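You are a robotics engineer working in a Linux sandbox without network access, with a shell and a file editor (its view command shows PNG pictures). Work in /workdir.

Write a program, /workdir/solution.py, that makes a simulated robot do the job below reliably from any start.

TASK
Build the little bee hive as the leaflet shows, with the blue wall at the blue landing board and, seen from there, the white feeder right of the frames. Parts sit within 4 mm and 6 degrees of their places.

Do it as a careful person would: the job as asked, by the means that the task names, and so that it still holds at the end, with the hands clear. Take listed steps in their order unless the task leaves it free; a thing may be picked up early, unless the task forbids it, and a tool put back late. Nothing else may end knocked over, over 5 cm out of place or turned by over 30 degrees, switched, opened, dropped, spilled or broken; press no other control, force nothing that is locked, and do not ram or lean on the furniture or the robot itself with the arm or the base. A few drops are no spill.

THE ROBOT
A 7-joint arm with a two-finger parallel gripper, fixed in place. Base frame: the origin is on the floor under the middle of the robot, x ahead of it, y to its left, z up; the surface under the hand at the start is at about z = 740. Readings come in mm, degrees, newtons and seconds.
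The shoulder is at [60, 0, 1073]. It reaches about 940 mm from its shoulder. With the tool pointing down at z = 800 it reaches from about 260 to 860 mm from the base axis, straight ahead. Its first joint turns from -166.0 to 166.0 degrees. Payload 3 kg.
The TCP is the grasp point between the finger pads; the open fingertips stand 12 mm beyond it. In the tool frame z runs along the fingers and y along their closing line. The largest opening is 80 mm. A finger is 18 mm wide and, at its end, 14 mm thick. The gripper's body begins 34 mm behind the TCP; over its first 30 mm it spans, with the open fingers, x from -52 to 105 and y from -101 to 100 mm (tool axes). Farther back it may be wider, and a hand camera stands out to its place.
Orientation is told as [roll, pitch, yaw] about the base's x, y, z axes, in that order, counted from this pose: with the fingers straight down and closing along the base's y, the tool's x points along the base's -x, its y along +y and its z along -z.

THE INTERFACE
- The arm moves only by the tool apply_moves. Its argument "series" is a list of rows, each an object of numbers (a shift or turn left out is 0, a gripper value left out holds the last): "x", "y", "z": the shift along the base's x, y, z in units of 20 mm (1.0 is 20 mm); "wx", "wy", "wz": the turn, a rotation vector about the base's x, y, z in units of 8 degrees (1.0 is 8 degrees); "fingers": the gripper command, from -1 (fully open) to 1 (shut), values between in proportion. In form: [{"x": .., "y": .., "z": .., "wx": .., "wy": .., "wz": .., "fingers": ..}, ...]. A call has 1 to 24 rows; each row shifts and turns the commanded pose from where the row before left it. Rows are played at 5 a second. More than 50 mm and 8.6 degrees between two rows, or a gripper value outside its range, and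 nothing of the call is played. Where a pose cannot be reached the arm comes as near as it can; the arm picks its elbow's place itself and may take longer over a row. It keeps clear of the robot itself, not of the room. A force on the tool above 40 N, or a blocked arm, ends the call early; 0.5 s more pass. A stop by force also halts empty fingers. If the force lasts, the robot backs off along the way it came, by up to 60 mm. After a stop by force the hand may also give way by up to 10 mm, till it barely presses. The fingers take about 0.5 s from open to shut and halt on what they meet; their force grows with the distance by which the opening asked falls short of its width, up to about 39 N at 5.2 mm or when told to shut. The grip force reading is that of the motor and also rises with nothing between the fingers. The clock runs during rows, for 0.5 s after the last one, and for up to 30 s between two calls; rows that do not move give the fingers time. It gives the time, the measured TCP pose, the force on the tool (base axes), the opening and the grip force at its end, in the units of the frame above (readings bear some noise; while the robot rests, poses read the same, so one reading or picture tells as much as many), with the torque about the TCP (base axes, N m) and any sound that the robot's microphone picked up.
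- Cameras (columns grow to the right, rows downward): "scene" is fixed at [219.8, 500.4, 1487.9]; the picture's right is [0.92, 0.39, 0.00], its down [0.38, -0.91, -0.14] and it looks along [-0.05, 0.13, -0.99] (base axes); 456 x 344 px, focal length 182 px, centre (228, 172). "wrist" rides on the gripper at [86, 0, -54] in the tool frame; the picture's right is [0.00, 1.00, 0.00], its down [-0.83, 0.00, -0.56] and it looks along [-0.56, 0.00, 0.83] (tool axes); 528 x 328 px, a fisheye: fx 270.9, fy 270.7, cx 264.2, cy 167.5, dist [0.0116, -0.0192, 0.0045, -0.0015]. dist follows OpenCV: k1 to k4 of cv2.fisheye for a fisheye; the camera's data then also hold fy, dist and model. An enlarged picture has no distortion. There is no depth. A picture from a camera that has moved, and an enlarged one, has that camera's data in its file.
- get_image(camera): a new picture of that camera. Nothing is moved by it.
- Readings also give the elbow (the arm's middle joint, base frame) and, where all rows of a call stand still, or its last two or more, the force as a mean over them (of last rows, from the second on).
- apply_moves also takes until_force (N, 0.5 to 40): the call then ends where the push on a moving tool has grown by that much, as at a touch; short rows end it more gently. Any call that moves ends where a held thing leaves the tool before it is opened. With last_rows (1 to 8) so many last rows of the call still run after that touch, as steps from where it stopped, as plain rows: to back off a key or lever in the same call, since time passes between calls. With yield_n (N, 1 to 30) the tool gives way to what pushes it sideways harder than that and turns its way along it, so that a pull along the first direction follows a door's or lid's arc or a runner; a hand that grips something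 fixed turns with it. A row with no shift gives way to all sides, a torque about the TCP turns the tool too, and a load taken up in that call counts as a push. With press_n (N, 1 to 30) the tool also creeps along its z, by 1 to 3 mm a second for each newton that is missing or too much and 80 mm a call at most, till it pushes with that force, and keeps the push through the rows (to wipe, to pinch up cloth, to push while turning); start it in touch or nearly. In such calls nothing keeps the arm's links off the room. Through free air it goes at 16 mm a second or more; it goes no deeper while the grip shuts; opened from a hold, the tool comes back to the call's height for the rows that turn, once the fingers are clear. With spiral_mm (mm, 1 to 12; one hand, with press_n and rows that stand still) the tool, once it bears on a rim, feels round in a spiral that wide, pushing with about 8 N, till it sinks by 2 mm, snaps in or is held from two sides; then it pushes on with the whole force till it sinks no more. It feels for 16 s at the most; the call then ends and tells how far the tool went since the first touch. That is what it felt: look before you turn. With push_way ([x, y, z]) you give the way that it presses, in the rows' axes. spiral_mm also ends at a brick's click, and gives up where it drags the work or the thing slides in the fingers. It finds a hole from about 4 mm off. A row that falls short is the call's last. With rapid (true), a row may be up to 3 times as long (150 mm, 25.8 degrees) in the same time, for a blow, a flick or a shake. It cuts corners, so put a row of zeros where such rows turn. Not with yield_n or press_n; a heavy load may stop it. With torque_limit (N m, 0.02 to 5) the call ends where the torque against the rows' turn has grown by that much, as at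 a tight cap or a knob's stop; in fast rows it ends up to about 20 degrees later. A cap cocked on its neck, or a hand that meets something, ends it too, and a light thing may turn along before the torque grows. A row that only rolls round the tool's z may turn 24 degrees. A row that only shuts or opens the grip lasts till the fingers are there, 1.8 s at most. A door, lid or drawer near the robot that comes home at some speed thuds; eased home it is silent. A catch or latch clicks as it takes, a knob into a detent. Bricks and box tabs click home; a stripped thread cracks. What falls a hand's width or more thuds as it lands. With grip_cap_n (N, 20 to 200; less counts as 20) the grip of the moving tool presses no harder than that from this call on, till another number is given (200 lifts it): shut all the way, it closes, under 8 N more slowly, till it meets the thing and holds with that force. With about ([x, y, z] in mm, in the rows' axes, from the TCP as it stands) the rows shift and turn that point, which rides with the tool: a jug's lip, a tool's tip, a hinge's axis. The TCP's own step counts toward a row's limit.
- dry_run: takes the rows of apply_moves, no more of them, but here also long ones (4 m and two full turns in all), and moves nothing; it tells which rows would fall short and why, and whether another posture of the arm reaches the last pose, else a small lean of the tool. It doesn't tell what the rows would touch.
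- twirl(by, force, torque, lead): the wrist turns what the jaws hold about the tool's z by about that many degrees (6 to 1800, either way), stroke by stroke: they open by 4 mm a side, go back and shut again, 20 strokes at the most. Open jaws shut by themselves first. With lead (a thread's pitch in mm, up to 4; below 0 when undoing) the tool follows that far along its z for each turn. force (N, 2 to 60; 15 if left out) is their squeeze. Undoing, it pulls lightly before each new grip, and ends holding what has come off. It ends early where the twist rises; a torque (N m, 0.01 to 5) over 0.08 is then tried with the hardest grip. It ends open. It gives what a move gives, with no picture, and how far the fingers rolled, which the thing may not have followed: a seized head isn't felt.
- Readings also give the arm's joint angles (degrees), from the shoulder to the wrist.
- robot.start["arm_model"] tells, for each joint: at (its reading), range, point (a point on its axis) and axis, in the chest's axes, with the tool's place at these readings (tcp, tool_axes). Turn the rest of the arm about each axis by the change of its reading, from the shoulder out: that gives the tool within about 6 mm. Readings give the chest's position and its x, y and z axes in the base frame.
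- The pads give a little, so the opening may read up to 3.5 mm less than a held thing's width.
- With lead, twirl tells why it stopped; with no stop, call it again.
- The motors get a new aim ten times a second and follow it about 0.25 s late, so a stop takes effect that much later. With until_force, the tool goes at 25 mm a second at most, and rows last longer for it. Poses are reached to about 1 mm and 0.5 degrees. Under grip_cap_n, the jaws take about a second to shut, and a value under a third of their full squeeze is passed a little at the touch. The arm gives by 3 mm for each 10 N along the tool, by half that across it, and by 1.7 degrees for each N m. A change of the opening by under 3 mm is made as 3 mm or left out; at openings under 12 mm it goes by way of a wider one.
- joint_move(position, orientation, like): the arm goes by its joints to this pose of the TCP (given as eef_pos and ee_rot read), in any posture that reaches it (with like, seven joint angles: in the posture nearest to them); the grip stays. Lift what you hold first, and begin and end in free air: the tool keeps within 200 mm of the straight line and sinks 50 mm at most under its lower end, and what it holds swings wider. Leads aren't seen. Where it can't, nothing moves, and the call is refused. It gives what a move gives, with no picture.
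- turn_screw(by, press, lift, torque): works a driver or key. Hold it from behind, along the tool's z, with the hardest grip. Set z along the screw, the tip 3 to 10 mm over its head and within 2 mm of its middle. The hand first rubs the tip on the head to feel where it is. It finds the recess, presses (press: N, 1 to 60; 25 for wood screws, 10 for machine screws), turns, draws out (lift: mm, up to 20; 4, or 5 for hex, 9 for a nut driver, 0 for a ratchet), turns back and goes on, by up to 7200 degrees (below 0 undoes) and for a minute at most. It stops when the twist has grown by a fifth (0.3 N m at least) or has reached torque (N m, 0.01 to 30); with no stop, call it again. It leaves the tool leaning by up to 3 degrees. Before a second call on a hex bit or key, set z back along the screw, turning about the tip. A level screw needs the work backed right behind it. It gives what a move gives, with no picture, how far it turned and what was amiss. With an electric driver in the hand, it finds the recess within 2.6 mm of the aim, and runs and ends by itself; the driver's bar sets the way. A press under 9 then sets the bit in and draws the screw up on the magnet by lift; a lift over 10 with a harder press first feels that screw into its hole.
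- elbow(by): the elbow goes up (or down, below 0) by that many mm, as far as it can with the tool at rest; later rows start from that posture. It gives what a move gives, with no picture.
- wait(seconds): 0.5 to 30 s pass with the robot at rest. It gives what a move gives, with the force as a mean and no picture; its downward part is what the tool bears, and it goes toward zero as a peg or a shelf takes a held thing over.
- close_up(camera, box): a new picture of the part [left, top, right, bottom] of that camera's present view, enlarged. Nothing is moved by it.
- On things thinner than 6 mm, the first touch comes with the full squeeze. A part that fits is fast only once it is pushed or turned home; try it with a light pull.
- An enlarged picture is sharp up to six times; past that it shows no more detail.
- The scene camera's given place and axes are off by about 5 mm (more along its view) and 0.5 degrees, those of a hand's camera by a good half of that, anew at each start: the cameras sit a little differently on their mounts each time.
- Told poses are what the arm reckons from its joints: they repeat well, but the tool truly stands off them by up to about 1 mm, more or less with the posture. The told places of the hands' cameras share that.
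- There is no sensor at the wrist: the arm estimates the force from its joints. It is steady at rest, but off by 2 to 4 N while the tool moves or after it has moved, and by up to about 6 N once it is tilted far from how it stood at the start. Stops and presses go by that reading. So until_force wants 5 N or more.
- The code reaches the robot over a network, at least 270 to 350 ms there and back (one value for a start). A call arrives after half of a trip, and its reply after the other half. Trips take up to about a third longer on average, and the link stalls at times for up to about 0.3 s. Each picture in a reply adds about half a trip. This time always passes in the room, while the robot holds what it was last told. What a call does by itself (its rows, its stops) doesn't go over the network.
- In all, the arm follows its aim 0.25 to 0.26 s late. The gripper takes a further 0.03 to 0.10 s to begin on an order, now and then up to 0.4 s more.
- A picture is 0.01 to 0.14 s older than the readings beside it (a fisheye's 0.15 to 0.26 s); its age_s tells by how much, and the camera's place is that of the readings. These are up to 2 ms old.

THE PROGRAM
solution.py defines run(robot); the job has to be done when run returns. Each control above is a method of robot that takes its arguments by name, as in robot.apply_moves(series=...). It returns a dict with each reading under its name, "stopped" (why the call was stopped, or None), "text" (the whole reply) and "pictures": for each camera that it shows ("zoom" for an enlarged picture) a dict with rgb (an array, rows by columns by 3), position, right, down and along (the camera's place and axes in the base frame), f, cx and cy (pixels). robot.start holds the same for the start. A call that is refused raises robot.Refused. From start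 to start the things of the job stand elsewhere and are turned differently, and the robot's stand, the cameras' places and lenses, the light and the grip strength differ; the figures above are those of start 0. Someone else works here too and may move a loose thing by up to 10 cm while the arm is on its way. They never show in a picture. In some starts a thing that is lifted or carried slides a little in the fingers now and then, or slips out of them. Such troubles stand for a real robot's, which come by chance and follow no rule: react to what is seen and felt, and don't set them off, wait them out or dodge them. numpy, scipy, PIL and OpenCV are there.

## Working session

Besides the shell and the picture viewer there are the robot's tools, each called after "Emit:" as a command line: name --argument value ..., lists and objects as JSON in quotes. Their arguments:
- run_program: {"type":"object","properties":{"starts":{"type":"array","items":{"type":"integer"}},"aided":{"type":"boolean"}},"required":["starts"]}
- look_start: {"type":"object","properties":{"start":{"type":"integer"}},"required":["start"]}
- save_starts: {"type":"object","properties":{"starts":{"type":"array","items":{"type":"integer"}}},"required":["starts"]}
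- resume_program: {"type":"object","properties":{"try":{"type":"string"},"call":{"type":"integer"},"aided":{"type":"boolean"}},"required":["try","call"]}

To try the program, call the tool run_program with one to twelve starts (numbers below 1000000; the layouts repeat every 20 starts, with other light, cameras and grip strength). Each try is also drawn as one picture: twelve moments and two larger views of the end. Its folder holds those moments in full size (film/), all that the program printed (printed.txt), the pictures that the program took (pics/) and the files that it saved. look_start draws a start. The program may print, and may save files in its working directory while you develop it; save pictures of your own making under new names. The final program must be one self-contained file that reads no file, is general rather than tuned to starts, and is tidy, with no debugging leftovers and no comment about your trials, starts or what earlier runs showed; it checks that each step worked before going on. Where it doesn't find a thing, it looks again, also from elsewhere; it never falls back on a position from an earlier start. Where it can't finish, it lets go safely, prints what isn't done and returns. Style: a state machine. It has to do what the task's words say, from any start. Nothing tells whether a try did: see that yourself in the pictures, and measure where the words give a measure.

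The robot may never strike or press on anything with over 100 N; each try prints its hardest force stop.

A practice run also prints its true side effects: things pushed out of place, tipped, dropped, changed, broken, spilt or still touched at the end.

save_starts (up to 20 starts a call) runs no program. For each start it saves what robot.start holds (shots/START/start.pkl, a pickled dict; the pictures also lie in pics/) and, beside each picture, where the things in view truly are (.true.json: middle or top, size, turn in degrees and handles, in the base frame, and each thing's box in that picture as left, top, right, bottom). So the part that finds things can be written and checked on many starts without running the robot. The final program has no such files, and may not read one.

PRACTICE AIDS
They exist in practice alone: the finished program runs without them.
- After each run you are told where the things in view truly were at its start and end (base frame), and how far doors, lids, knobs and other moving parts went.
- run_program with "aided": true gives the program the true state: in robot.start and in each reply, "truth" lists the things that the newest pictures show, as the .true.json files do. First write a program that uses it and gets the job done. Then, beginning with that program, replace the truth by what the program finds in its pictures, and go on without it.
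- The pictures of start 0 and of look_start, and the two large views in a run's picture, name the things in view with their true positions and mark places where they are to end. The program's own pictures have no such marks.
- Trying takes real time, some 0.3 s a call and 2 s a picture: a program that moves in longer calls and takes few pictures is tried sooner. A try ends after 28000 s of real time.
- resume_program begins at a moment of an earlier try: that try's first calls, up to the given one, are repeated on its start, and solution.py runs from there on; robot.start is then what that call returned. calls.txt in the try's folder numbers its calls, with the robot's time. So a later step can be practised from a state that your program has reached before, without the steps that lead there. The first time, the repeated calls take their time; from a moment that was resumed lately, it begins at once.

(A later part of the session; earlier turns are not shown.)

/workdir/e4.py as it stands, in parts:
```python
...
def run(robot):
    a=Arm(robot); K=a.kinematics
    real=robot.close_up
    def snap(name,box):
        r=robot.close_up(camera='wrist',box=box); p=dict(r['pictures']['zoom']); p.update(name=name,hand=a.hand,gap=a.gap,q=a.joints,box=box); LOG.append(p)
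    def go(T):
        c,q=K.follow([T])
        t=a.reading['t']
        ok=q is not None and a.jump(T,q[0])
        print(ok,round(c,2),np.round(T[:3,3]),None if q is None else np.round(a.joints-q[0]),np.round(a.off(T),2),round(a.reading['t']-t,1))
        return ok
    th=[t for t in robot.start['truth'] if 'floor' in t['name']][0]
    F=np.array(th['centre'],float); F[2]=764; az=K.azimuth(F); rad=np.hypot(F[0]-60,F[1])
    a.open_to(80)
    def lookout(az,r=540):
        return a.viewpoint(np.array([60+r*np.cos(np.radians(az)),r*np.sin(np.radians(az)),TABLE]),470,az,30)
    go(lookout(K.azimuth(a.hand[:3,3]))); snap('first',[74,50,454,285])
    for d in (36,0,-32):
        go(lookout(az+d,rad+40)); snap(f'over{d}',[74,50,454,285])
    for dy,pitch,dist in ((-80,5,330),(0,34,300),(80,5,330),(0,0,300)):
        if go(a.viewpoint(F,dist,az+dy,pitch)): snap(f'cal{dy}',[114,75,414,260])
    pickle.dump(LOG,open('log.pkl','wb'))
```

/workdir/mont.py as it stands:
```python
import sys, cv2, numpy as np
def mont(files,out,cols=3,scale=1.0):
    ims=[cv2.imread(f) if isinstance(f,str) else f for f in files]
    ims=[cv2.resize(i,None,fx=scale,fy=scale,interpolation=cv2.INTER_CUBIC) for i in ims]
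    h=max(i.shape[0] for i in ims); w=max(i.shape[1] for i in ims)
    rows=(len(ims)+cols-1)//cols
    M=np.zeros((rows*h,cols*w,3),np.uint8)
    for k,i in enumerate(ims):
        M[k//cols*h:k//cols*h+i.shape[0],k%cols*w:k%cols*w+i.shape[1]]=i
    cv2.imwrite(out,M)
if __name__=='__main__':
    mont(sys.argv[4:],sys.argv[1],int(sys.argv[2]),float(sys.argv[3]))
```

Emit:
run_program --starts '[0,1,2,3,4,5,6,7,8,9]' --aided true

```text
start 0: the program ran to its end; ended at 27 s after 17 calls; force stops 0; side effects: none; picture: runs/007_start0/film.png
truly, at the start (base frame, mm): hive floor board middle [274.0, 540.0, 752.0], turned 91.0 degrees; corner post middle [210.0, 693.0, 807.0], turned 0.0 degrees; corner post middle [270.0, 693.0, 807.0], turned 90.0 degrees; corner post middle [330.0, 693.0, 807.0], turned 0.0 degrees; corner post middle [390.0, 693.0, 807.0], turned 90.0 degrees; end wall middle [20.0, 384.0, 798.0], turned 0.0 degrees; end wall middle [20.0, 430.0, 798.0], turned 0.0 degrees; notched wall middle [20.0, 476.0, 798.0], turned 0.0 degrees; entrance wall middle [20.0, 522.0, 798.0], turned 0.0 degrees; comb frame middle [-84.0, 653.0, 796.0], turned 0.0 degrees; comb frame middle [-37.0, 653.0, 796.0], turned 0.0 degrees; comb frame middle [10.0, 653.0, 796.0], turned 0.0 degrees; comb frame middle [57.0, 653.0, 796.0], turned 0.0 degrees; syrup feeder middle [104.0, 653.0, 798.0], turned 0.0 degrees; entrance block middle [432.0, 463.0, 752.0], turned 56.0 degrees; crown board middle [607.0, 436.0, 751.0], turned -4.0 degrees
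truly, at the end (base frame, mm): hive floor board middle [274.0, 540.0, 752.0], turned 91.0 degrees; corner post middle [210.0, 693.0, 807.0], turned 0.0 degrees; corner post middle [270.0, 693.0, 807.0], turned 90.0 degrees; corner post middle [330.0, 693.0, 807.0], turned 0.0 degrees; corner post middle [390.0, 693.0, 807.0], turned 90.0 degrees; end wall middle [20.0, 384.0, 798.0], turned 0.0 degrees; end wall middle [20.0, 430.0, 798.0], turned 0.0 degrees; notched wall middle [20.0, 476.0, 798.0], turned 0.0 degrees; entrance wall middle [20.0, 522.0, 798.0], turned 0.0 degrees; comb frame middle [-84.0, 653.0, 796.0], turned 0.0 degrees; comb frame middle [-37.0, 653.0, 796.0], turned 0.0 degrees; comb frame middle [10.0, 653.0, 796.0], turned 0.0 degrees; comb frame middle [57.0, 653.0, 796.0], turned 0.0 degrees; syrup feeder middle [104.0, 653.0, 798.0], turned 0.0 degrees; entrance block middle [432.0, 463.0, 752.0], turned 56.0 degrees; crown board middle [607.0, 436.0, 751.0], turned -4.0 degrees
True 0.0 [ -50.  541. 1118.] [-3. -0.  4. -0. -1.  0.  1.] [0.61 0.23] 3.2
True 0.04 [ -97.  613. 1118.] [-2. -1.  5.  1. -3. -1.  2.] [0.56 0.4 ] 2.7
True 0.05 [ 294.  588. 1118.] [ 1. -0. -2.  0.  1. -0. -1.] [1.51 0.21] 2.6
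True 0.05 [ 570.  375. 1118.] [ 1. -0. -3.  1.  2. -0. -1.] [1.3  0.41] 2.5
True 0.0 [195. 556. 989.] [-4.  0.  4. -0. -1. -0.  1.] [0.52 0.12] 3.7
True 0.0 [289. 576. 970.] [-1. -0.  1.  0. -1. -0.  0.] [0.15 0.21] 3.6
True 0.0 [343. 498. 989.] [-6. -0.  6.  0. -1.  0.  1.] [0.69 0.11] 3.5
True 0.43 [244. 463. 957.] [-21.  -0.  21.   0.  -1.  -0.   1.] [0.82 0.16] 3.5

start 1: the program ran to its end; ended at 26 s after 17 calls; force stops 0; side effects: none; picture: runs/007_start1/film.png
truly, at the start (base frame, mm): hive floor board middle [415.0, -302.0, 752.0], turned -88.0 degrees; corner post middle [593.0, -210.0, 807.0], turned -90.0 degrees; corner post middle [593.0, -270.0, 807.0], turned 0.0 degrees; corner post middle [593.0, -330.0, 807.0], turned -90.0 degrees; corner post middle [593.0, -390.0, 807.0], turned 0.0 degrees; end wall middle [284.0, -20.0, 798.0], turned -90.0 degrees; end wall middle [330.0, -20.0, 798.0], turned -90.0 degrees; notched wall middle [376.0, -20.0, 798.0], turned -90.0 degrees; entrance wall middle [422.0, -20.0, 798.0], turned -90.0 degrees; comb frame middle [553.0, 84.0, 796.0], turned -90.0 degrees; comb frame middle [553.0, 37.0, 796.0], turned -90.0 degrees; comb frame middle [553.0, -10.0, 796.0], turned -90.0 degrees; comb frame middle [553.0, -57.0, 796.0], turned -90.0 degrees; syrup feeder middle [553.0, -104.0, 798.0], turned -90.0 degrees; entrance block middle [268.0, -378.0, 752.0], turned -131.0 degrees; crown board middle [368.0, -623.0, 751.0], turned -87.0 degrees
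truly, at the end (base frame, mm): hive floor board middle [415.0, -302.0, 752.0], turned -88.0 degrees; corner post middle [593.0, -210.0, 807.0], turned -90.0 degrees; corner post middle [593.0, -270.0, 807.0], turned 0.0 degrees; corner post middle [593.0, -330.0, 807.0], turned -90.0 degrees; corner post middle [593.0, -390.0, 807.0], turned 0.0 degrees; end wall middle [284.0, -20.0, 798.0], turned -90.0 degrees; end wall middle [330.0, -20.0, 798.0], turned -90.0 degrees; notched wall middle [376.0, -20.0, 798.0], turned -90.0 degrees; entrance wall middle [422.0, -20.0, 798.0], turned -90.0 degrees; comb frame middle [553.0, 84.0, 796.0], turned -90.0 degrees; comb frame middle [553.0, 37.0, 796.0], turned -90.0 degrees; comb frame middle [553.0, -10.0, 796.0], turned -90.0 degrees; comb frame middle [553.0, -57.0, 796.0], turned -90.0 degrees; syrup feeder middle [553.0, -104.0, 798.0], turned -90.0 degrees; entrance block middle [268.0, -378.0, 752.0], turned -131.0 degrees; crown board middle [368.0, -623.0, 751.0], turned -87.0 degrees
True 0.0 [ 608.   72. 1118.] [ 0.  0. -0. -0.  0. -0. -0.] [0.58 0.1 ] 2.4
True 0.01 [ 577.  -40. 1118.] [ 1.  0. -1. -0.  0.  0. -0.] [0.46 0.1 ] 2.0
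True 0.01 [ 455. -336. 1118.] [ 1.  0. -1. -0.  0.  0. -0.] [1.11 0.27] 3.3
True 0.01 [ 217. -494. 1118.] [ 3. -0. -3.  0.  0. -0. -1.] [1.05 0.18] 2.4
True 0.01 [ 456. -233.  990.] [-4.  0.  4. -0.  1.  0. -1.] [0.82 0.29] 4.2
True 0.0 [ 445. -327.  970.] [ 3.  0. -3. -0.  1.  0. -1.] [0.65 0.14] 3.5
True 0.01 [ 353. -353.  990.] [ 3.  0. -3. -0. -0. -0.  0.] [0.93 0.22] 3.5
True 0.0 [ 352. -248.  957.] [ 0.  0. -0. -0. -0. -0.  0.] [0.93 0.36] 3.6

start 2: the program ran to its end; ended at 21 s after 14 calls; force stops 0; side effects: none; picture: runs/007_start2/film.png
truly, at the start (base frame, mm): hive floor board middle [365.0, 520.0, 752.0], turned -5.0 degrees; corner post middle [260.0, 693.0, 807.0], turned 0.0 degrees; corner post middle [320.0, 693.0, 807.0], turned 90.0 degrees; corner post middle [380.0, 693.0, 807.0], turned 0.0 degrees; corner post middle [440.0, 693.0, 807.0], turned 90.0 degrees; end wall middle [70.0, 384.0, 798.0], turned 0.0 degrees; end wall middle [70.0, 430.0, 798.0], turned 0.0 degrees; notched wall middle [70.0, 476.0, 798.0], turned 0.0 degrees; entrance wall middle [70.0, 522.0, 798.0], turned 0.0 degrees; comb frame middle [-34.0, 653.0, 796.0], turned 0.0 degrees; comb frame middle [13.0, 653.0, 796.0], turned 0.0 degrees; comb frame middle [60.0, 653.0, 796.0], turned 0.0 degrees; comb frame middle [107.0, 653.0, 796.0], turned 0.0 degrees; syrup feeder middle [154.0, 653.0, 798.0], turned 0.0 degrees; entrance block middle [188.0, 421.0, 752.0], turned -65.0 degrees; crown board middle [692.0, 484.0, 751.0], turned -12.0 degrees
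truly, at the end (base frame, mm): hive floor board middle [365.0, 520.0, 752.0], turned -5.0 degrees; corner post middle [260.0, 693.0, 807.0], turned 0.0 degrees; corner post middle [320.0, 693.0, 807.0], turned 90.0 degrees; corner post middle [380.0, 693.0, 807.0], turned 0.0 degrees; corner post middle [440.0, 693.0, 807.0], turned 90.0 degrees; end wall middle [70.0, 384.0, 798.0], turned 0.0 degrees; end wall middle [70.0, 430.0, 798.0], turned 0.0 degrees; notched wall middle [70.0, 476.0, 798.0], turned 0.0 degrees; entrance wall middle [70.0, 522.0, 798.0], turned 0.0 degrees; comb frame middle [-34.0, 653.0, 796.0], turned 0.0 degrees; comb frame middle [13.0, 653.0, 796.0], turned 0.0 degrees; comb frame middle [60.0, 653.0, 796.0], turned 0.0 degrees; comb frame middle [107.0, 653.0, 796.0], turned 0.0 degrees; syrup feeder middle [154.0, 653.0, 798.0], turned 0.0 degrees; entrance block middle [188.0, 421.0, 752.0], turned -65.0 degrees; crown board middle [692.0, 484.0, 751.0], turned -12.0 degrees
True 0.0 [-146.  513. 1118.] [-2.  0.  3. -0. -1.  0.  0.] [0.66 0.3 ] 3.6
False inf [  -4.  653. 1118.] None [199.49  16.55] 0.0
False inf [ 392.  566. 1118.] None [541.16  52.55] 0.0
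False inf [ 641.  304. 1118.] None [815.41  84.55] 0.0
True 0.0 [291. 548. 990.] [-2. -0.  2. -0. -1.  0.  1.] [0.64 0.37] 5.0
True 0.0 [385. 555. 970.] [-2.  0.  3. -0. -2. -0.  1.] [0.11 0.27] 3.4
True 0.0 [425. 468. 990.] [-4.  0.  5.  0. -1. -0.  1.] [0.14 0.33] 3.6
True 0.03 [323. 449. 957.] [ 3.  0. -3. -0.  0.  0. -0.] [0.11 0.22] 3.5

start 3: the program ran to its end; ended at 29 s after 17 calls; force stops 0; side effects: none; picture: runs/007_start3/film.png
truly, at the start (base frame, mm): hive floor board middle [444.0, -332.0, 752.0], turned -87.0 degrees; corner post middle [593.0, -260.0, 807.0], turned -90.0 degrees; corner post middle [593.0, -320.0, 807.0], turned 0.0 degrees; corner post middle [593.0, -380.0, 807.0], turned -90.0 degrees; corner post middle [593.0, -440.0, 807.0], turned 0.0 degrees; end wall middle [284.0, -70.0, 798.0], turned -90.0 degrees; end wall middle [330.0, -70.0, 798.0], turned -90.0 degrees; notched wall middle [376.0, -70.0, 798.0], turned -90.0 degrees; entrance wall middle [422.0, -70.0, 798.0], turned -90.0 degrees; comb frame middle [553.0, 34.0, 796.0], turned -90.0 degrees; comb frame middle [553.0, -13.0, 796.0], turned -90.0 degrees; comb frame middle [553.0, -60.0, 796.0], turned -90.0 degrees; comb frame middle [553.0, -107.0, 796.0], turned -90.0 degrees; syrup feeder middle [553.0, -154.0, 798.0], turned -90.0 degrees; entrance block middle [262.0, -294.0, 752.0], turned 85.0 degrees; crown board middle [387.0, -628.0, 751.0], turned -102.0 degrees
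truly, at the end (base frame, mm): hive floor board middle [444.0, -332.0, 752.0], turned -87.0 degrees; corner post middle [593.0, -260.0, 807.0], turned -90.0 degrees; corner post middle [593.0, -320.0, 807.0], turned 0.0 degrees; corner post middle [593.0, -380.0, 807.0], turned -90.0 degrees; corner post middle [593.0, -440.0, 807.0], turned 0.0 degrees; end wall middle [284.0, -70.0, 798.0], turned -90.0 degrees; end wall middle [330.0, -70.0, 798.0], turned -90.0 degrees; notched wall middle [376.0, -70.0, 798.0], turned -90.0 degrees; entrance wall middle [422.0, -70.0, 798.0], turned -90.0 degrees; comb frame middle [553.0, 34.0, 796.0], turned -90.0 degrees; comb frame middle [553.0, -13.0, 796.0], turned -90.0 degrees; comb frame middle [553.0, -60.0, 796.0], turned -90.0 degrees; comb frame middle [553.0, -107.0, 796.0], turned -90.0 degrees; syrup feeder middle [553.0, -154.0, 798.0], turned -90.0 degrees; entrance block middle [262.0, -294.0, 752.0], turned 85.0 degrees; crown board middle [387.0, -628.0, 751.0], turned -102.0 degrees
True 0.0 [ 124. -550. 1118.] [ 2. -0. -2.  1.  1. -0. -0.] [0.51 0.4 ] 3.1
True 0.0 [ 619.  -49. 1118.] [-0.  0.  1. -0. -0.  0.  0.] [0.67 0.24] 4.1
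True 0.0 [ 484. -368. 1118.] [ 0.  0. -1. -0.  0.  0. -0.] [0.58 0.3 ] 2.6
True 0.0 [ 224. -537. 1118.] [ 2.  0. -2.  0.  0. -0. -0.] [0.78 0.2 ] 2.7
True 0.01 [ 484. -264.  990.] [ 1. -0. -1.  0. -0.  0.  0.] [0.39 0.02] 4.0
True 0.0 [ 474. -359.  970.] [-0. -0.  0.  0. -0. -0.  0.] [0.64 0.16] 3.7
True 0.02 [ 383. -383.  990.] [-1.  0.  1.  0. -0. -0.  0.] [0.22 0.14] 3.5
True 0.0 [ 382. -279.  957.] [ 4.  0. -4.  0. -1. -0.  1.] [0.27 0.22] 3.6

start 4: the program ran to its end; ended at 26 s after 17 calls; force stops 0; side effects: none; picture: runs/007_start4/film.png
truly, at the start (base frame, mm): hive floor board middle [438.0, -400.0, 752.0], turned -90.0 degrees; corner post middle [593.0, -310.0, 807.0], turned -90.0 degrees; corner post middle [593.0, -370.0, 807.0], turned 0.0 degrees; corner post middle [593.0, -430.0, 807.0], turned -90.0 degrees; corner post middle [593.0, -490.0, 807.0], turned 0.0 degrees; end wall middle [284.0, -120.0, 798.0], turned -90.0 degrees; end wall middle [330.0, -120.0, 798.0], turned -90.0 degrees; notched wall middle [376.0, -120.0, 798.0], turned -90.0 degrees; entrance wall middle [422.0, -120.0, 798.0], turned -90.0 degrees; comb frame middle [553.0, -16.0, 796.0], turned -90.0 degrees; comb frame middle [553.0, -63.0, 796.0], turned -90.0 degrees; comb frame middle [553.0, -110.0, 796.0], turned -90.0 degrees; comb frame middle [553.0, -157.0, 796.0], turned -90.0 degrees; syrup feeder middle [553.0, -204.0, 798.0], turned -90.0 degrees; entrance block middle [308.0, -242.0, 752.0], turned 82.0 degrees; crown board middle [343.0, -697.0, 751.0], turned -100.0 degrees
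truly, at the end (base frame, mm): hive floor board middle [438.0, -400.0, 752.0], turned -90.0 degrees; corner post middle [593.0, -310.0, 807.0], turned -90.0 degrees; corner post middle [593.0, -370.0, 807.0], turned 0.0 degrees; corner post middle [593.0, -430.0, 807.0], turned -90.0 degrees; corner post middle [593.0, -490.0, 807.0], turned 0.0 degrees; end wall middle [284.0, -120.0, 798.0], turned -90.0 degrees; end wall middle [330.0, -120.0, 798.0], turned -90.0 degrees; notched wall middle [376.0, -120.0, 798.0], turned -90.0 degrees; entrance wall middle [422.0, -120.0, 798.0], turned -90.0 degrees; comb frame middle [553.0, -16.0, 796.0], turned -90.0 degrees; comb frame middle [553.0, -63.0, 796.0], turned -90.0 degrees; comb frame middle [553.0, -110.0, 796.0], turned -90.0 degrees; comb frame middle [553.0, -157.0, 796.0], turned -90.0 degrees; syrup feeder middle [553.0, -204.0, 798.0], turned -90.0 degrees; entrance block middle [308.0, -242.0, 752.0], turned 82.0 degrees; crown board middle [343.0, -697.0, 751.0], turned -100.0 degrees
True 0.0 [ 607.  -83. 1118.] [ 3. -0. -3. -0.  1.  0. -1.] [0.3  0.12] 2.6
True 0.0 [ 653. -111. 1118.] [-0. -0.  0.  0. -0. -0. -0.] [0.45 0.28] 2.0
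True 0.0 [ 475. -438. 1118.] [-1. -0.  1.  0. -0. -0.  0.] [1.13 0.15] 2.5
True 0.0 [ 179. -591. 1118.] [ 2. -0. -2.  0.  1. -0. -1.] [1.25 0.3 ] 3.0
True 0.0 [ 486. -336.  990.] [-6.  0.  6. -0. -1. -0.  0.] [0.37 0.24] 4.1
True 0.0 [ 466. -429.  970.] [ 0. -0. -1.  0.  1. -0. -0.] [0.71 0.27] 3.3
True 0.0 [ 371. -444.  990.] [-1.  0.  1. -0. -0.  0.  0.] [0.8 0.2] 3.5
True 0.04 [ 382. -340.  957.] [-1.  0.  1. -0.  0.  0. -0.] [0.55 0.21] 3.4

start 5: the program ran to its end; ended at 28 s after 17 calls; force stops 0; side effects: none; picture: runs/007_start5/film.png
truly, at the start (base frame, mm): hive floor board middle [354.0, 455.0, 752.0], turned -2.0 degrees; corner post middle [260.0, 643.0, 807.0], turned 0.0 degrees; corner post middle [320.0, 643.0, 807.0], turned 90.0 degrees; corner post middle [380.0, 643.0, 807.0], turned 0.0 degrees; corner post middle [440.0, 643.0, 807.0], turned 90.0 degrees; end wall middle [70.0, 334.0, 798.0], turned 0.0 degrees; end wall middle [70.0, 380.0, 798.0], turned 0.0 degrees; notched wall middle [70.0, 426.0, 798.0], turned 0.0 degrees; entrance wall middle [70.0, 472.0, 798.0], turned 0.0 degrees; comb frame middle [-34.0, 603.0, 796.0], turned 0.0 degrees; comb frame middle [13.0, 603.0, 796.0], turned 0.0 degrees; comb frame middle [60.0, 603.0, 796.0], turned 0.0 degrees; comb frame middle [107.0, 603.0, 796.0], turned 0.0 degrees; syrup feeder middle [214.0, 689.0, 784.0], turned -180.0 degrees; entrance block middle [282.0, 314.0, 752.0], turned -3.0 degrees; crown board middle [670.0, 395.0, 751.0], turned -1.0 degrees
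truly, at the end (base frame, mm): hive floor board middle [354.0, 455.0, 752.0], turned -2.0 degrees; corner post middle [260.0, 643.0, 807.0], turned 0.0 degrees; corner post middle [320.0, 643.0, 807.0], turned 90.0 degrees; corner post middle [380.0, 643.0, 807.0], turned 0.0 degrees; corner post middle [440.0, 643.0, 807.0], turned 90.0 degrees; end wall middle [70.0, 334.0, 798.0], turned 0.0 degrees; end wall middle [70.0, 380.0, 798.0], turned 0.0 degrees; notched wall middle [70.0, 426.0, 798.0], turned 0.0 degrees; entrance wall middle [70.0, 472.0, 798.0], turned 0.0 degrees; comb frame middle [-34.0, 603.0, 796.0], turned 0.0 degrees; comb frame middle [13.0, 603.0, 796.0], turned 0.0 degrees; comb frame middle [60.0, 603.0, 796.0], turned 0.0 degrees; comb frame middle [107.0, 603.0, 796.0], turned 0.0 degrees; syrup feeder middle [214.0, 689.0, 784.0], turned -180.0 degrees; entrance block middle [282.0, 314.0, 752.0], turned -3.0 degrees; crown board middle [670.0, 395.0, 751.0], turned -1.0 degrees
True 0.0 [ -12.  548. 1118.] [-2.  0.  3. -0. -1.  0.  1.] [0.63 0.18] 3.3
True 0.0 [  28.  594. 1118.] [-1. -0.  1.  0. -0. -0.  0.] [0.51 0.33] 2.1
True 0.0 [ 383.  499. 1118.] [ 0. -0. -1.  0.  0. -0. -0.] [1.18 0.14] 2.6
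True 0.0 [ 599.  252. 1118.] [ 0. -0.  0.  0. -0. -0.  0.] [1.79 0.28] 3.3
True 0.0 [280. 486. 990.] [-8. -0.  8.  0. -1. -0.  0.] [0.5  0.31] 4.4
True 0.0 [376. 488. 970.] [-3. -0.  3.  0. -1. -0.  1.] [0.71 0.14] 3.8
True 0.0 [413. 401. 990.] [-5.  0.  5. -0. -0.  0.  0.] [0.69 0.2 ] 3.6
True 0.02 [310. 386. 957.] [-0. -0.  0.  0. -0. -0.  0.] [0.7  0.25] 3.5

start 6: the program ran to its end; ended at 19 s after 14 calls; force stops 0; side effects: none; picture: runs/007_start6/film.png
truly, at the start (base frame, mm): hive floor board middle [475.0, 446.0, 752.0], turned -49.0 degrees; corner post middle [532.0, 589.0, 807.0], turned -45.0 degrees; corner post middle [575.0, 547.0, 807.0], turned 45.0 degrees; corner post middle [617.0, 504.0, 807.0], turned -45.0 degrees; corner post middle [660.0, 462.0, 807.0], turned 45.0 degrees; end wall middle [179.0, 505.0, 798.0], turned -45.0 degrees; end wall middle [212.0, 537.0, 798.0], turned -45.0 degrees; notched wall middle [244.0, 570.0, 798.0], turned -45.0 degrees; entrance wall middle [277.0, 603.0, 798.0], turned -45.0 degrees; comb frame middle [296.0, 769.0, 796.0], turned -45.0 degrees; comb frame middle [329.0, 736.0, 796.0], turned -45.0 degrees; comb frame middle [362.0, 702.0, 796.0], turned -45.0 degrees; comb frame middle [396.0, 669.0, 796.0], turned -45.0 degrees; syrup feeder middle [429.0, 636.0, 798.0], turned -45.0 degrees; entrance block middle [277.0, 418.0, 752.0], turned 32.0 degrees; crown board middle [648.0, 102.0, 751.0], turned -46.0 degrees
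truly, at the end (base frame, mm): hive floor board middle [475.0, 446.0, 752.0], turned -49.0 degrees; corner post middle [532.0, 589.0, 807.0], turned -45.0 degrees; corner post middle [575.0, 547.0, 807.0], turned 45.0 degrees; corner post middle [617.0, 504.0, 807.0], turned -45.0 degrees; corner post middle [660.0, 462.0, 807.0], turned 45.0 degrees; end wall middle [179.0, 505.0, 798.0], turned -45.0 degrees; end wall middle [212.0, 537.0, 798.0], turned -45.0 degrees; notched wall middle [244.0, 570.0, 798.0], turned -45.0 degrees; entrance wall middle [277.0, 603.0, 798.0], turned -45.0 degrees; comb frame middle [296.0, 769.0, 796.0], turned -45.0 degrees; comb frame middle [329.0, 736.0, 796.0], turned -45.0 degrees; comb frame middle [362.0, 702.0, 796.0], turned -45.0 degrees; comb frame middle [396.0, 669.0, 796.0], turned -45.0 degrees; syrup feeder middle [429.0, 636.0, 798.0], turned -45.0 degrees; entrance block middle [277.0, 418.0, 752.0], turned 32.0 degrees; crown board middle [648.0, 102.0, 751.0], turned -46.0 degrees
True 0.0 [ 567.  217. 1117.] [-0.  0.  0. -0.  0. -0.  0.] [0.41 0.24] 2.7
False inf [ 139.  656. 1117.] None [613.15  60.08] 0.0
False inf [ 510.  484. 1117.] None [273.21  24.08] 0.0
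False inf [ 698.  172. 1117.] None [137.97   7.93] 0.0
True 0.0 [408. 490. 989.] [-1.  0.  1. -0. -0.  0.  0.] [0.49 0.25] 4.7
True 0.0 [501. 475. 970.] [-1. -0.  1.  0. -0. -0. -0.] [0.45 0.36] 3.3
True 0.0 [523. 382. 989.] [-1. -0.  1.  0. -1. -0.  0.] [0.52 0.4 ] 3.4
True 0.02 [418. 386. 956.] [ 3. -0. -3.  0.  1. -0. -0.] [0.83 0.16] 3.4

start 7: the program ran to its end; ended at 19 s after 14 calls; force stops 0; side effects: none; picture: runs/007_start7/film.png
truly, at the start (base frame, mm): hive floor board middle [558.0, 363.0, 752.0], turned -48.0 degrees; corner post middle [603.0, 518.0, 807.0], turned -45.0 degrees; corner post middle [646.0, 476.0, 807.0], turned 45.0 degrees; corner post middle [688.0, 433.0, 807.0], turned -45.0 degrees; corner post middle [730.0, 391.0, 807.0], turned 45.0 degrees; end wall middle [250.0, 434.0, 798.0], turned -45.0 degrees; end wall middle [283.0, 467.0, 798.0], turned -45.0 degrees; notched wall middle [315.0, 499.0, 798.0], turned -45.0 degrees; entrance wall middle [348.0, 532.0, 798.0], turned -45.0 degrees; comb frame middle [367.0, 698.0, 796.0], turned -45.0 degrees; comb frame middle [400.0, 665.0, 796.0], turned -45.0 degrees; comb frame middle [433.0, 631.0, 796.0], turned -45.0 degrees; comb frame middle [467.0, 598.0, 796.0], turned -45.0 degrees; syrup feeder middle [500.0, 565.0, 798.0], turned -45.0 degrees; entrance block middle [407.0, 261.0, 752.0], turned -106.0 degrees; crown board middle [771.0, 27.0, 751.0], turned 110.0 degrees
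truly, at the end (base frame, mm): hive floor board middle [558.0, 363.0, 752.0], turned -48.0 degrees; corner post middle [603.0, 518.0, 807.0], turned -45.0 degrees; corner post middle [646.0, 476.0, 807.0], turned 45.0 degrees; corner post middle [688.0, 433.0, 807.0], turned -45.0 degrees; corner post middle [730.0, 391.0, 807.0], turned 45.0 degrees; end wall middle [250.0, 434.0, 798.0], turned -45.0 degrees; end wall middle [283.0, 467.0, 798.0], turned -45.0 degrees; notched wall middle [315.0, 499.0, 798.0], turned -45.0 degrees; entrance wall middle [348.0, 532.0, 798.0], turned -45.0 degrees; comb frame middle [367.0, 698.0, 796.0], turned -45.0 degrees; comb frame middle [400.0, 665.0, 796.0], turned -45.0 degrees; comb frame middle [433.0, 631.0, 796.0], turned -45.0 degrees; comb frame middle [467.0, 598.0, 796.0], turned -45.0 degrees; syrup feeder middle [500.0, 565.0, 798.0], turned -45.0 degrees; entrance block middle [407.0, 261.0, 752.0], turned -106.0 degrees; crown board middle [771.0, 27.0, 751.0], turned 110.0 degrees
True 0.0 [ 391.  442. 1118.] [-2.  0.  3. -0. -1.  0.  1.] [0.71 0.23] 2.3
False inf [ 266.  636. 1118.] None [230.62  18.78] 0.0
False inf [ 600.  394. 1118.] None [214.77  17.22] 0.0
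False inf [ 727.   48. 1118.] None [518.6   49.22] 0.0
True 0.0 [500. 419. 990.] [ 0. -0. -0.  0.  1.  0. -0.] [0.74 0.35] 5.0
True 0.0 [590. 386. 970.] [-2. -0.  3.  1. -2. -0.  1.] [0.43 0.22] 3.5
True 0.0 [593. 291. 990.] [-0. -0.  0.  0. -0. -0.  0.] [0.84 0.08] 3.4
True 0.02 [491. 314. 957.] [ 7. -0. -7.  0.  1. -0. -1.] [0.66 0.2 ] 3.6

start 8: the program ran to its end; ended at 28 s after 17 calls; force stops 0; side effects: none; picture: runs/007_start8/film.png
truly, at the start (base frame, mm): hive floor board middle [418.0, -354.0, 752.0], turned -93.0 degrees; corner post middle [593.0, -260.0, 807.0], turned -90.0 degrees; corner post middle [593.0, -320.0, 807.0], turned 0.0 degrees; corner post middle [593.0, -380.0, 807.0], turned -90.0 degrees; corner post middle [593.0, -440.0, 807.0], turned 0.0 degrees; end wall middle [284.0, -70.0, 798.0], turned -90.0 degrees; end wall middle [330.0, -70.0, 798.0], turned -90.0 degrees; notched wall middle [376.0, -70.0, 798.0], turned -90.0 degrees; entrance wall middle [422.0, -70.0, 798.0], turned -90.0 degrees; comb frame middle [553.0, 34.0, 796.0], turned -90.0 degrees; comb frame middle [553.0, -13.0, 796.0], turned -90.0 degrees; comb frame middle [553.0, -60.0, 796.0], turned -90.0 degrees; comb frame middle [553.0, -107.0, 796.0], turned -90.0 degrees; syrup feeder middle [553.0, -154.0, 798.0], turned -90.0 degrees; entrance block middle [294.0, -184.0, 752.0], turned -49.0 degrees; crown board middle [362.0, -641.0, 751.0], turned 91.0 degrees
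truly, at the end (base frame, mm): hive floor board middle [418.0, -354.0, 752.0], turned -93.0 degrees; corner post middle [593.0, -260.0, 807.0], turned -90.0 degrees; corner post middle [593.0, -320.0, 807.0], turned 0.0 degrees; corner post middle [593.0, -380.0, 807.0], turned -90.0 degrees; corner post middle [593.0, -440.0, 807.0], turned 0.0 degrees; end wall middle [284.0, -70.0, 798.0], turned -90.0 degrees; end wall middle [330.0, -70.0, 798.0], turned -90.0 degrees; notched wall middle [376.0, -70.0, 798.0], turned -90.0 degrees; entrance wall middle [422.0, -70.0, 798.0], turned -90.0 degrees; comb frame middle [553.0, 34.0, 796.0], turned -90.0 degrees; comb frame middle [553.0, -13.0, 796.0], turned -90.0 degrees; comb frame middle [553.0, -60.0, 796.0], turned -90.0 degrees; comb frame middle [553.0, -107.0, 796.0], turned -90.0 degrees; syrup feeder middle [553.0, -154.0, 798.0], turned -90.0 degrees; entrance block middle [294.0, -184.0, 752.0], turned -49.0 degrees; crown board middle [362.0, -641.0, 751.0], turned 91.0 degrees
True 0.0 [ 240. -523. 1118.] [-1. -0.  1.  0. -0. -0.  0.] [0.26 0.11] 2.7
True 0.0 [ 610.  -84. 1118.] [-1.  0.  1. -0. -0.  0.  0.] [0.37 0.2 ] 3.4
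True 0.0 [ 456. -392. 1118.] [ 1. -0. -1.  0.  0. -0. -0.] [0.8  0.23] 2.7
True 0.0 [ 188. -542. 1118.] [ 2.  0. -2. -0.  0.  0. -0.] [0.71 0.22] 3.1
True 0.02 [ 463. -288.  990.] [ 2. -0. -2. -0. -0.  0.  0.] [0.32 0.22] 4.3
True 0.0 [ 446. -382.  970.] [-2.  0.  3. -0. -1.  0.  1.] [0.55 0.22] 3.5
True 0.02 [ 353. -400.  990.] [-5.  0.  5. -0.  0. -0. -0.] [0.8  0.25] 3.4
True 0.0 [ 359. -296.  957.] [ 0. -0. -0.  0. -0. -0.  0.] [0.59 0.24] 3.5

start 9: the program ran to its end; ended at 29 s after 17 calls; force stops 0; side effects: none; picture: runs/007_start9/film.png
truly, at the start (base frame, mm): hive floor board middle [439.0, -352.0, 752.0], turned 95.0 degrees; corner post middle [593.0, -260.0, 807.0], turned -90.0 degrees; corner post middle [593.0, -320.0, 807.0], turned 0.0 degrees; corner post middle [593.0, -380.0, 807.0], turned -90.0 degrees; corner post middle [593.0, -440.0, 807.0], turned 0.0 degrees; end wall middle [284.0, -70.0, 798.0], turned -90.0 degrees; end wall middle [330.0, -70.0, 798.0], turned -90.0 degrees; notched wall middle [376.0, -70.0, 798.0], turned -90.0 degrees; entrance wall middle [422.0, -70.0, 798.0], turned -90.0 degrees; comb frame middle [553.0, 34.0, 796.0], turned -90.0 degrees; comb frame middle [553.0, -13.0, 796.0], turned -90.0 degrees; comb frame middle [553.0, -60.0, 796.0], turned -90.0 degrees; comb frame middle [553.0, -107.0, 796.0], turned -90.0 degrees; syrup feeder middle [553.0, -154.0, 798.0], turned -90.0 degrees; entrance block middle [276.0, -279.0, 752.0], turned 169.0 degrees; crown board middle [320.0, -623.0, 751.0], turned -80.0 degrees
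truly, at the end (base frame, mm): hive floor board middle [439.0, -352.0, 752.0], turned 95.0 degrees; corner post middle [593.0, -260.0, 807.0], turned -90.0 degrees; corner post middle [593.0, -320.0, 807.0], turned 0.0 degrees; corner post middle [593.0, -380.0, 807.0], turned -90.0 degrees; corner post middle [593.0, -440.0, 807.0], turned 0.0 degrees; end wall middle [284.0, -70.0, 798.0], turned -90.0 degrees; end wall middle [330.0, -70.0, 798.0], turned -90.0 degrees; notched wall middle [376.0, -70.0, 798.0], turned -90.0 degrees; entrance wall middle [422.0, -70.0, 798.0], turned -90.0 degrees; comb frame middle [553.0, 34.0, 796.0], turned -90.0 degrees; comb frame middle [553.0, -13.0, 796.0], turned -90.0 degrees; comb frame middle [553.0, -60.0, 796.0], turned -90.0 degrees; comb frame middle [553.0, -107.0, 796.0], turned -90.0 degrees; syrup feeder middle [553.0, -154.0, 798.0], turned -90.0 degrees; entrance block middle [276.0, -279.0, 752.0], turned 169.0 degrees; crown board middle [320.0, -623.0, 751.0], turned -80.0 degrees
True 0.0 [ 296. -499. 1118.] [ 2. -0. -2.  0.  1. -0. -0.] [0.23 0.2 ] 3.1
True 0.0 [ 625.  -69. 1118.] [-0. -0.  0. -0.  0. -0.  0.] [0.64 0.14] 3.4
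True 0.0 [ 477. -388. 1118.] [ 1.  0. -2. -0.  0.  0. -0.] [0.54 0.19] 2.7
True 0.0 [ 208. -550. 1118.] [ 1. -0. -1.  0.  0. -0. -0.] [1.62 0.28] 3.2
True 0.17 [ 482. -284.  990.] [ 7.  0. -7. -0. -0. -0.  0.] [0.48 0.24] 4.4
True 0.0 [ 467. -379.  970.] [ 0. -0. -1.  0.  0. -0. -0.] [0.46 0.27] 3.6
True 0.32 [ 375. -401.  990.] [-7.  0.  7. -0.  0.  0. -0.] [0.65 0.14] 3.5
True 0.01 [ 378. -296.  957.] [ 3. -0. -3.  0. -1. -0.  1.] [0.82 0.33] 3.6
```

```bash
ls /workdir/runs
```

```text
002_start1
003_start0
004_start1
005_start18
006_start1
007_start0
007_start1
007_start2
007_start3
007_start4
007_start5
007_start6
007_start7
007_start8
007_start9
```

```bash
cd /workdir && python3 - <<'EOF'
import pickle,cv2,numpy as np
from mont import mont
ims=[]
for s in (0,5,4):
    L=pickle.load(open(f'runs/007_start{s}/log.pkl','rb'))
    print([(l['name'],round(l['f']),round(l['cx']),round(l['cy'])) for l in L])
    ims+=[l['rgb'][:,:,::-1] for l in L[1:5]]
mont(ims,'pics/m.png',4,0.9)
EOF
```

```text
[('first', 287, 264, 264), ('over36', 287, 264, 264), ('over0', 287, 264, 264), ('over-32', 287, 264, 264), ('cal-80', 408, 264, 264), ('cal0', 408, 264, 264), ('cal80', 408, 264, 264), ('cal0', 408, 264, 264)]
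[('first', 287, 264, 264), ('over36', 287, 264, 264), ('over0', 287, 264, 264), ('over-32', 287, 264, 264), ('cal-80', 408, 264, 264), ('cal0', 408, 264, 264), ('cal80', 408, 264, 264), ('cal0', 408, 264, 264)]
[('first', 287, 264, 264), ('over36', 287, 264, 264), ('over0', 287, 264, 264), ('over-32', 287, 264, 264), ('cal-80', 408, 264, 264), ('cal0', 408, 264, 264), ('cal80', 408, 264, 264), ('cal0', 408, 264, 264)]
```

View /workdir/pics/m.png

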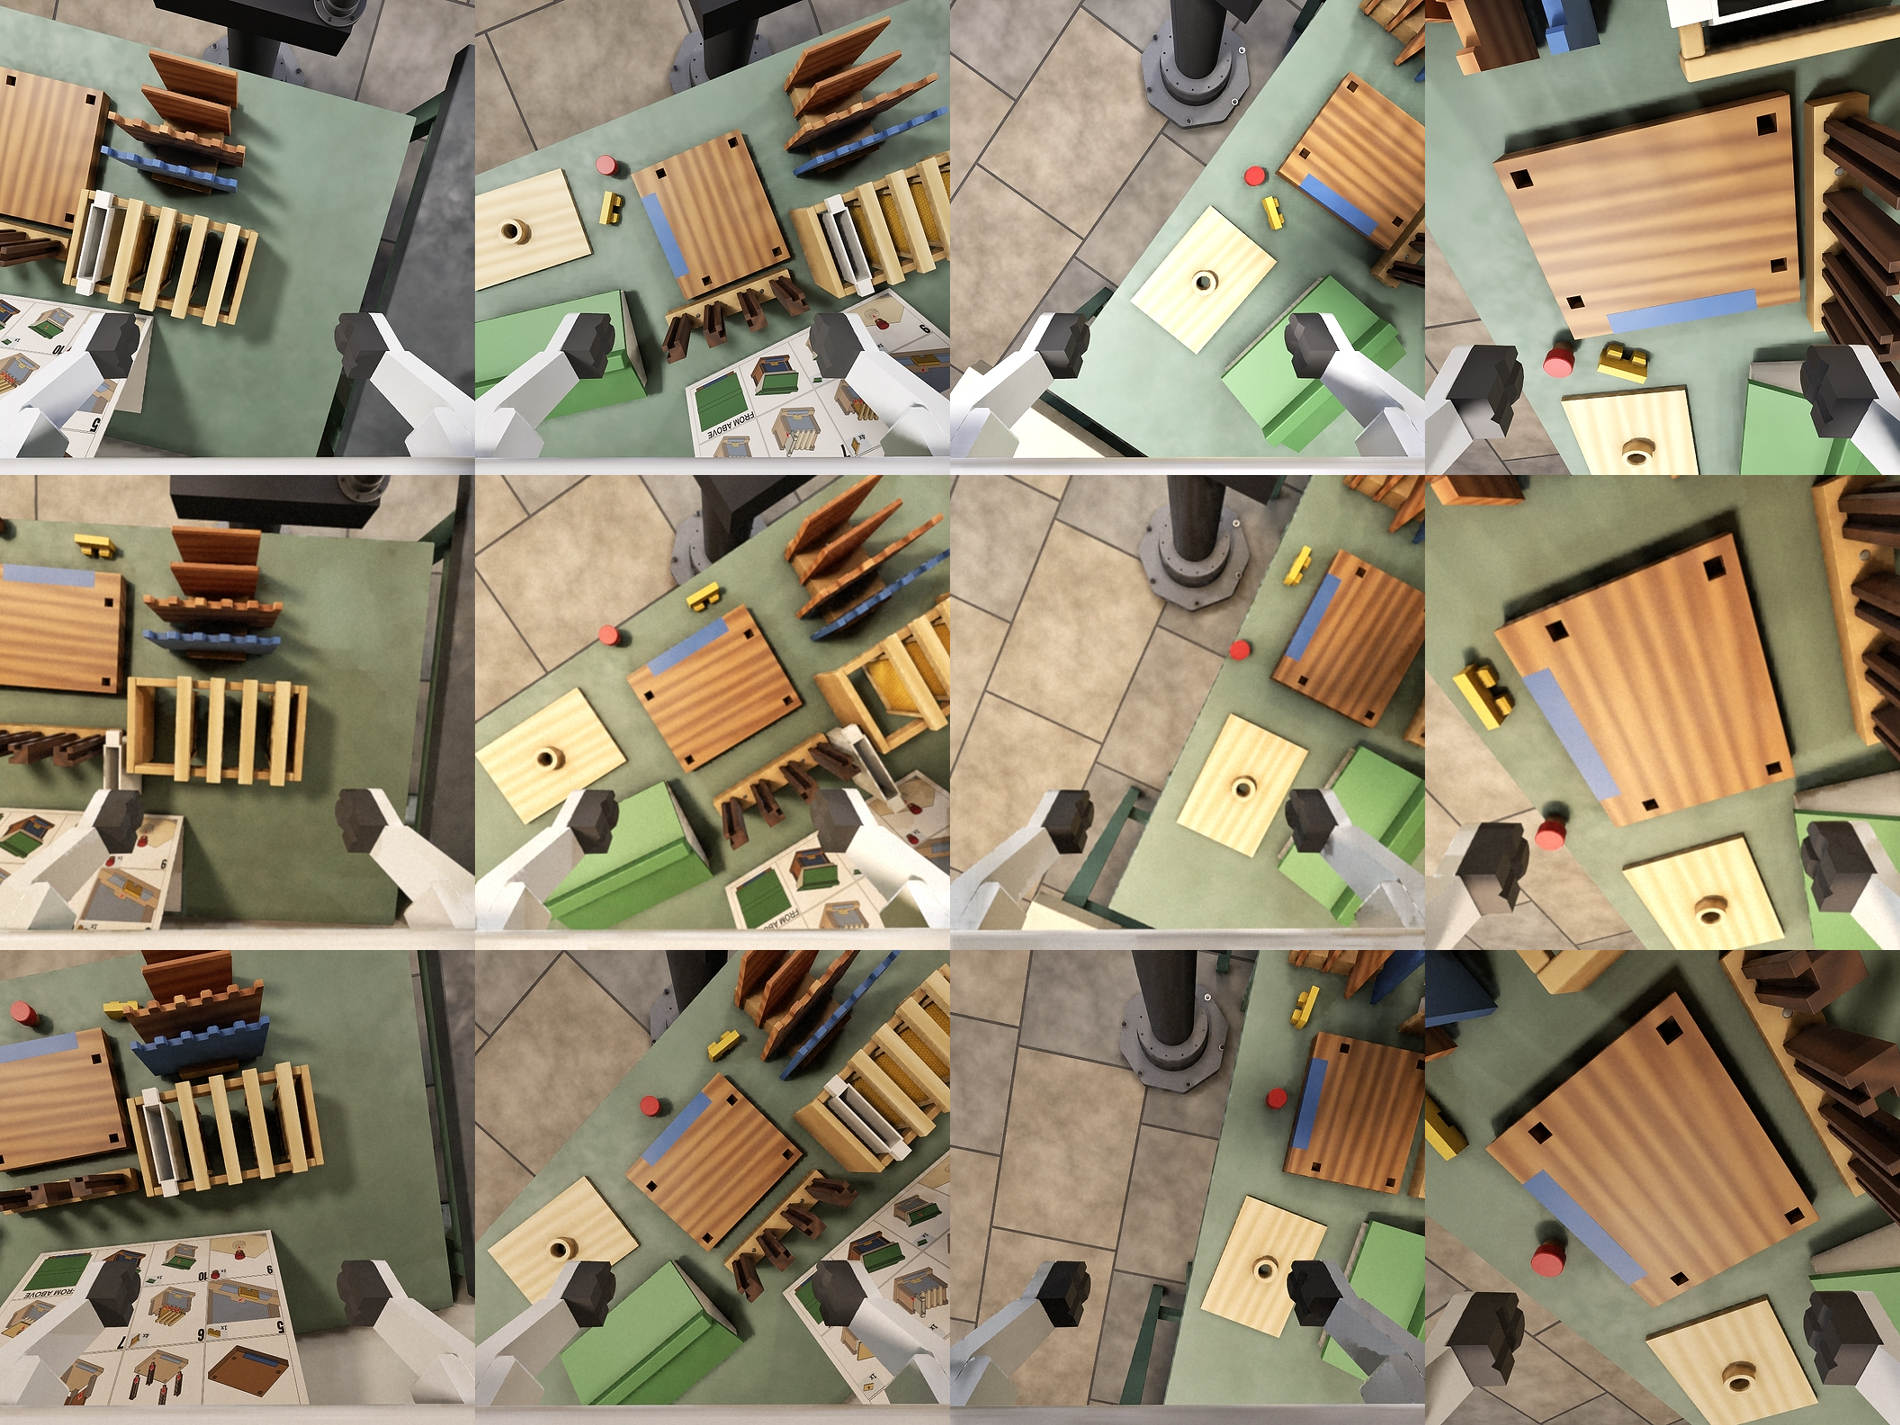

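```bash
cd /workdir && python3 - <<'EOF'
s=open('e4.py').read()
s=s.replace("470,az,30)","490,az,18)").replace("r=540","r=600").replace("rad+40","rad+75").replace("(36,0,-32)","(34,0,-28)")
s=s.replace("        print(ok,round(c,2)","        if not ok: print(ok,round(c,2)")
open('e4.py','w').write(s)
EOF
cat src/[a-e]_*.py e4.py > solution.py
```

```text
(no output)
```

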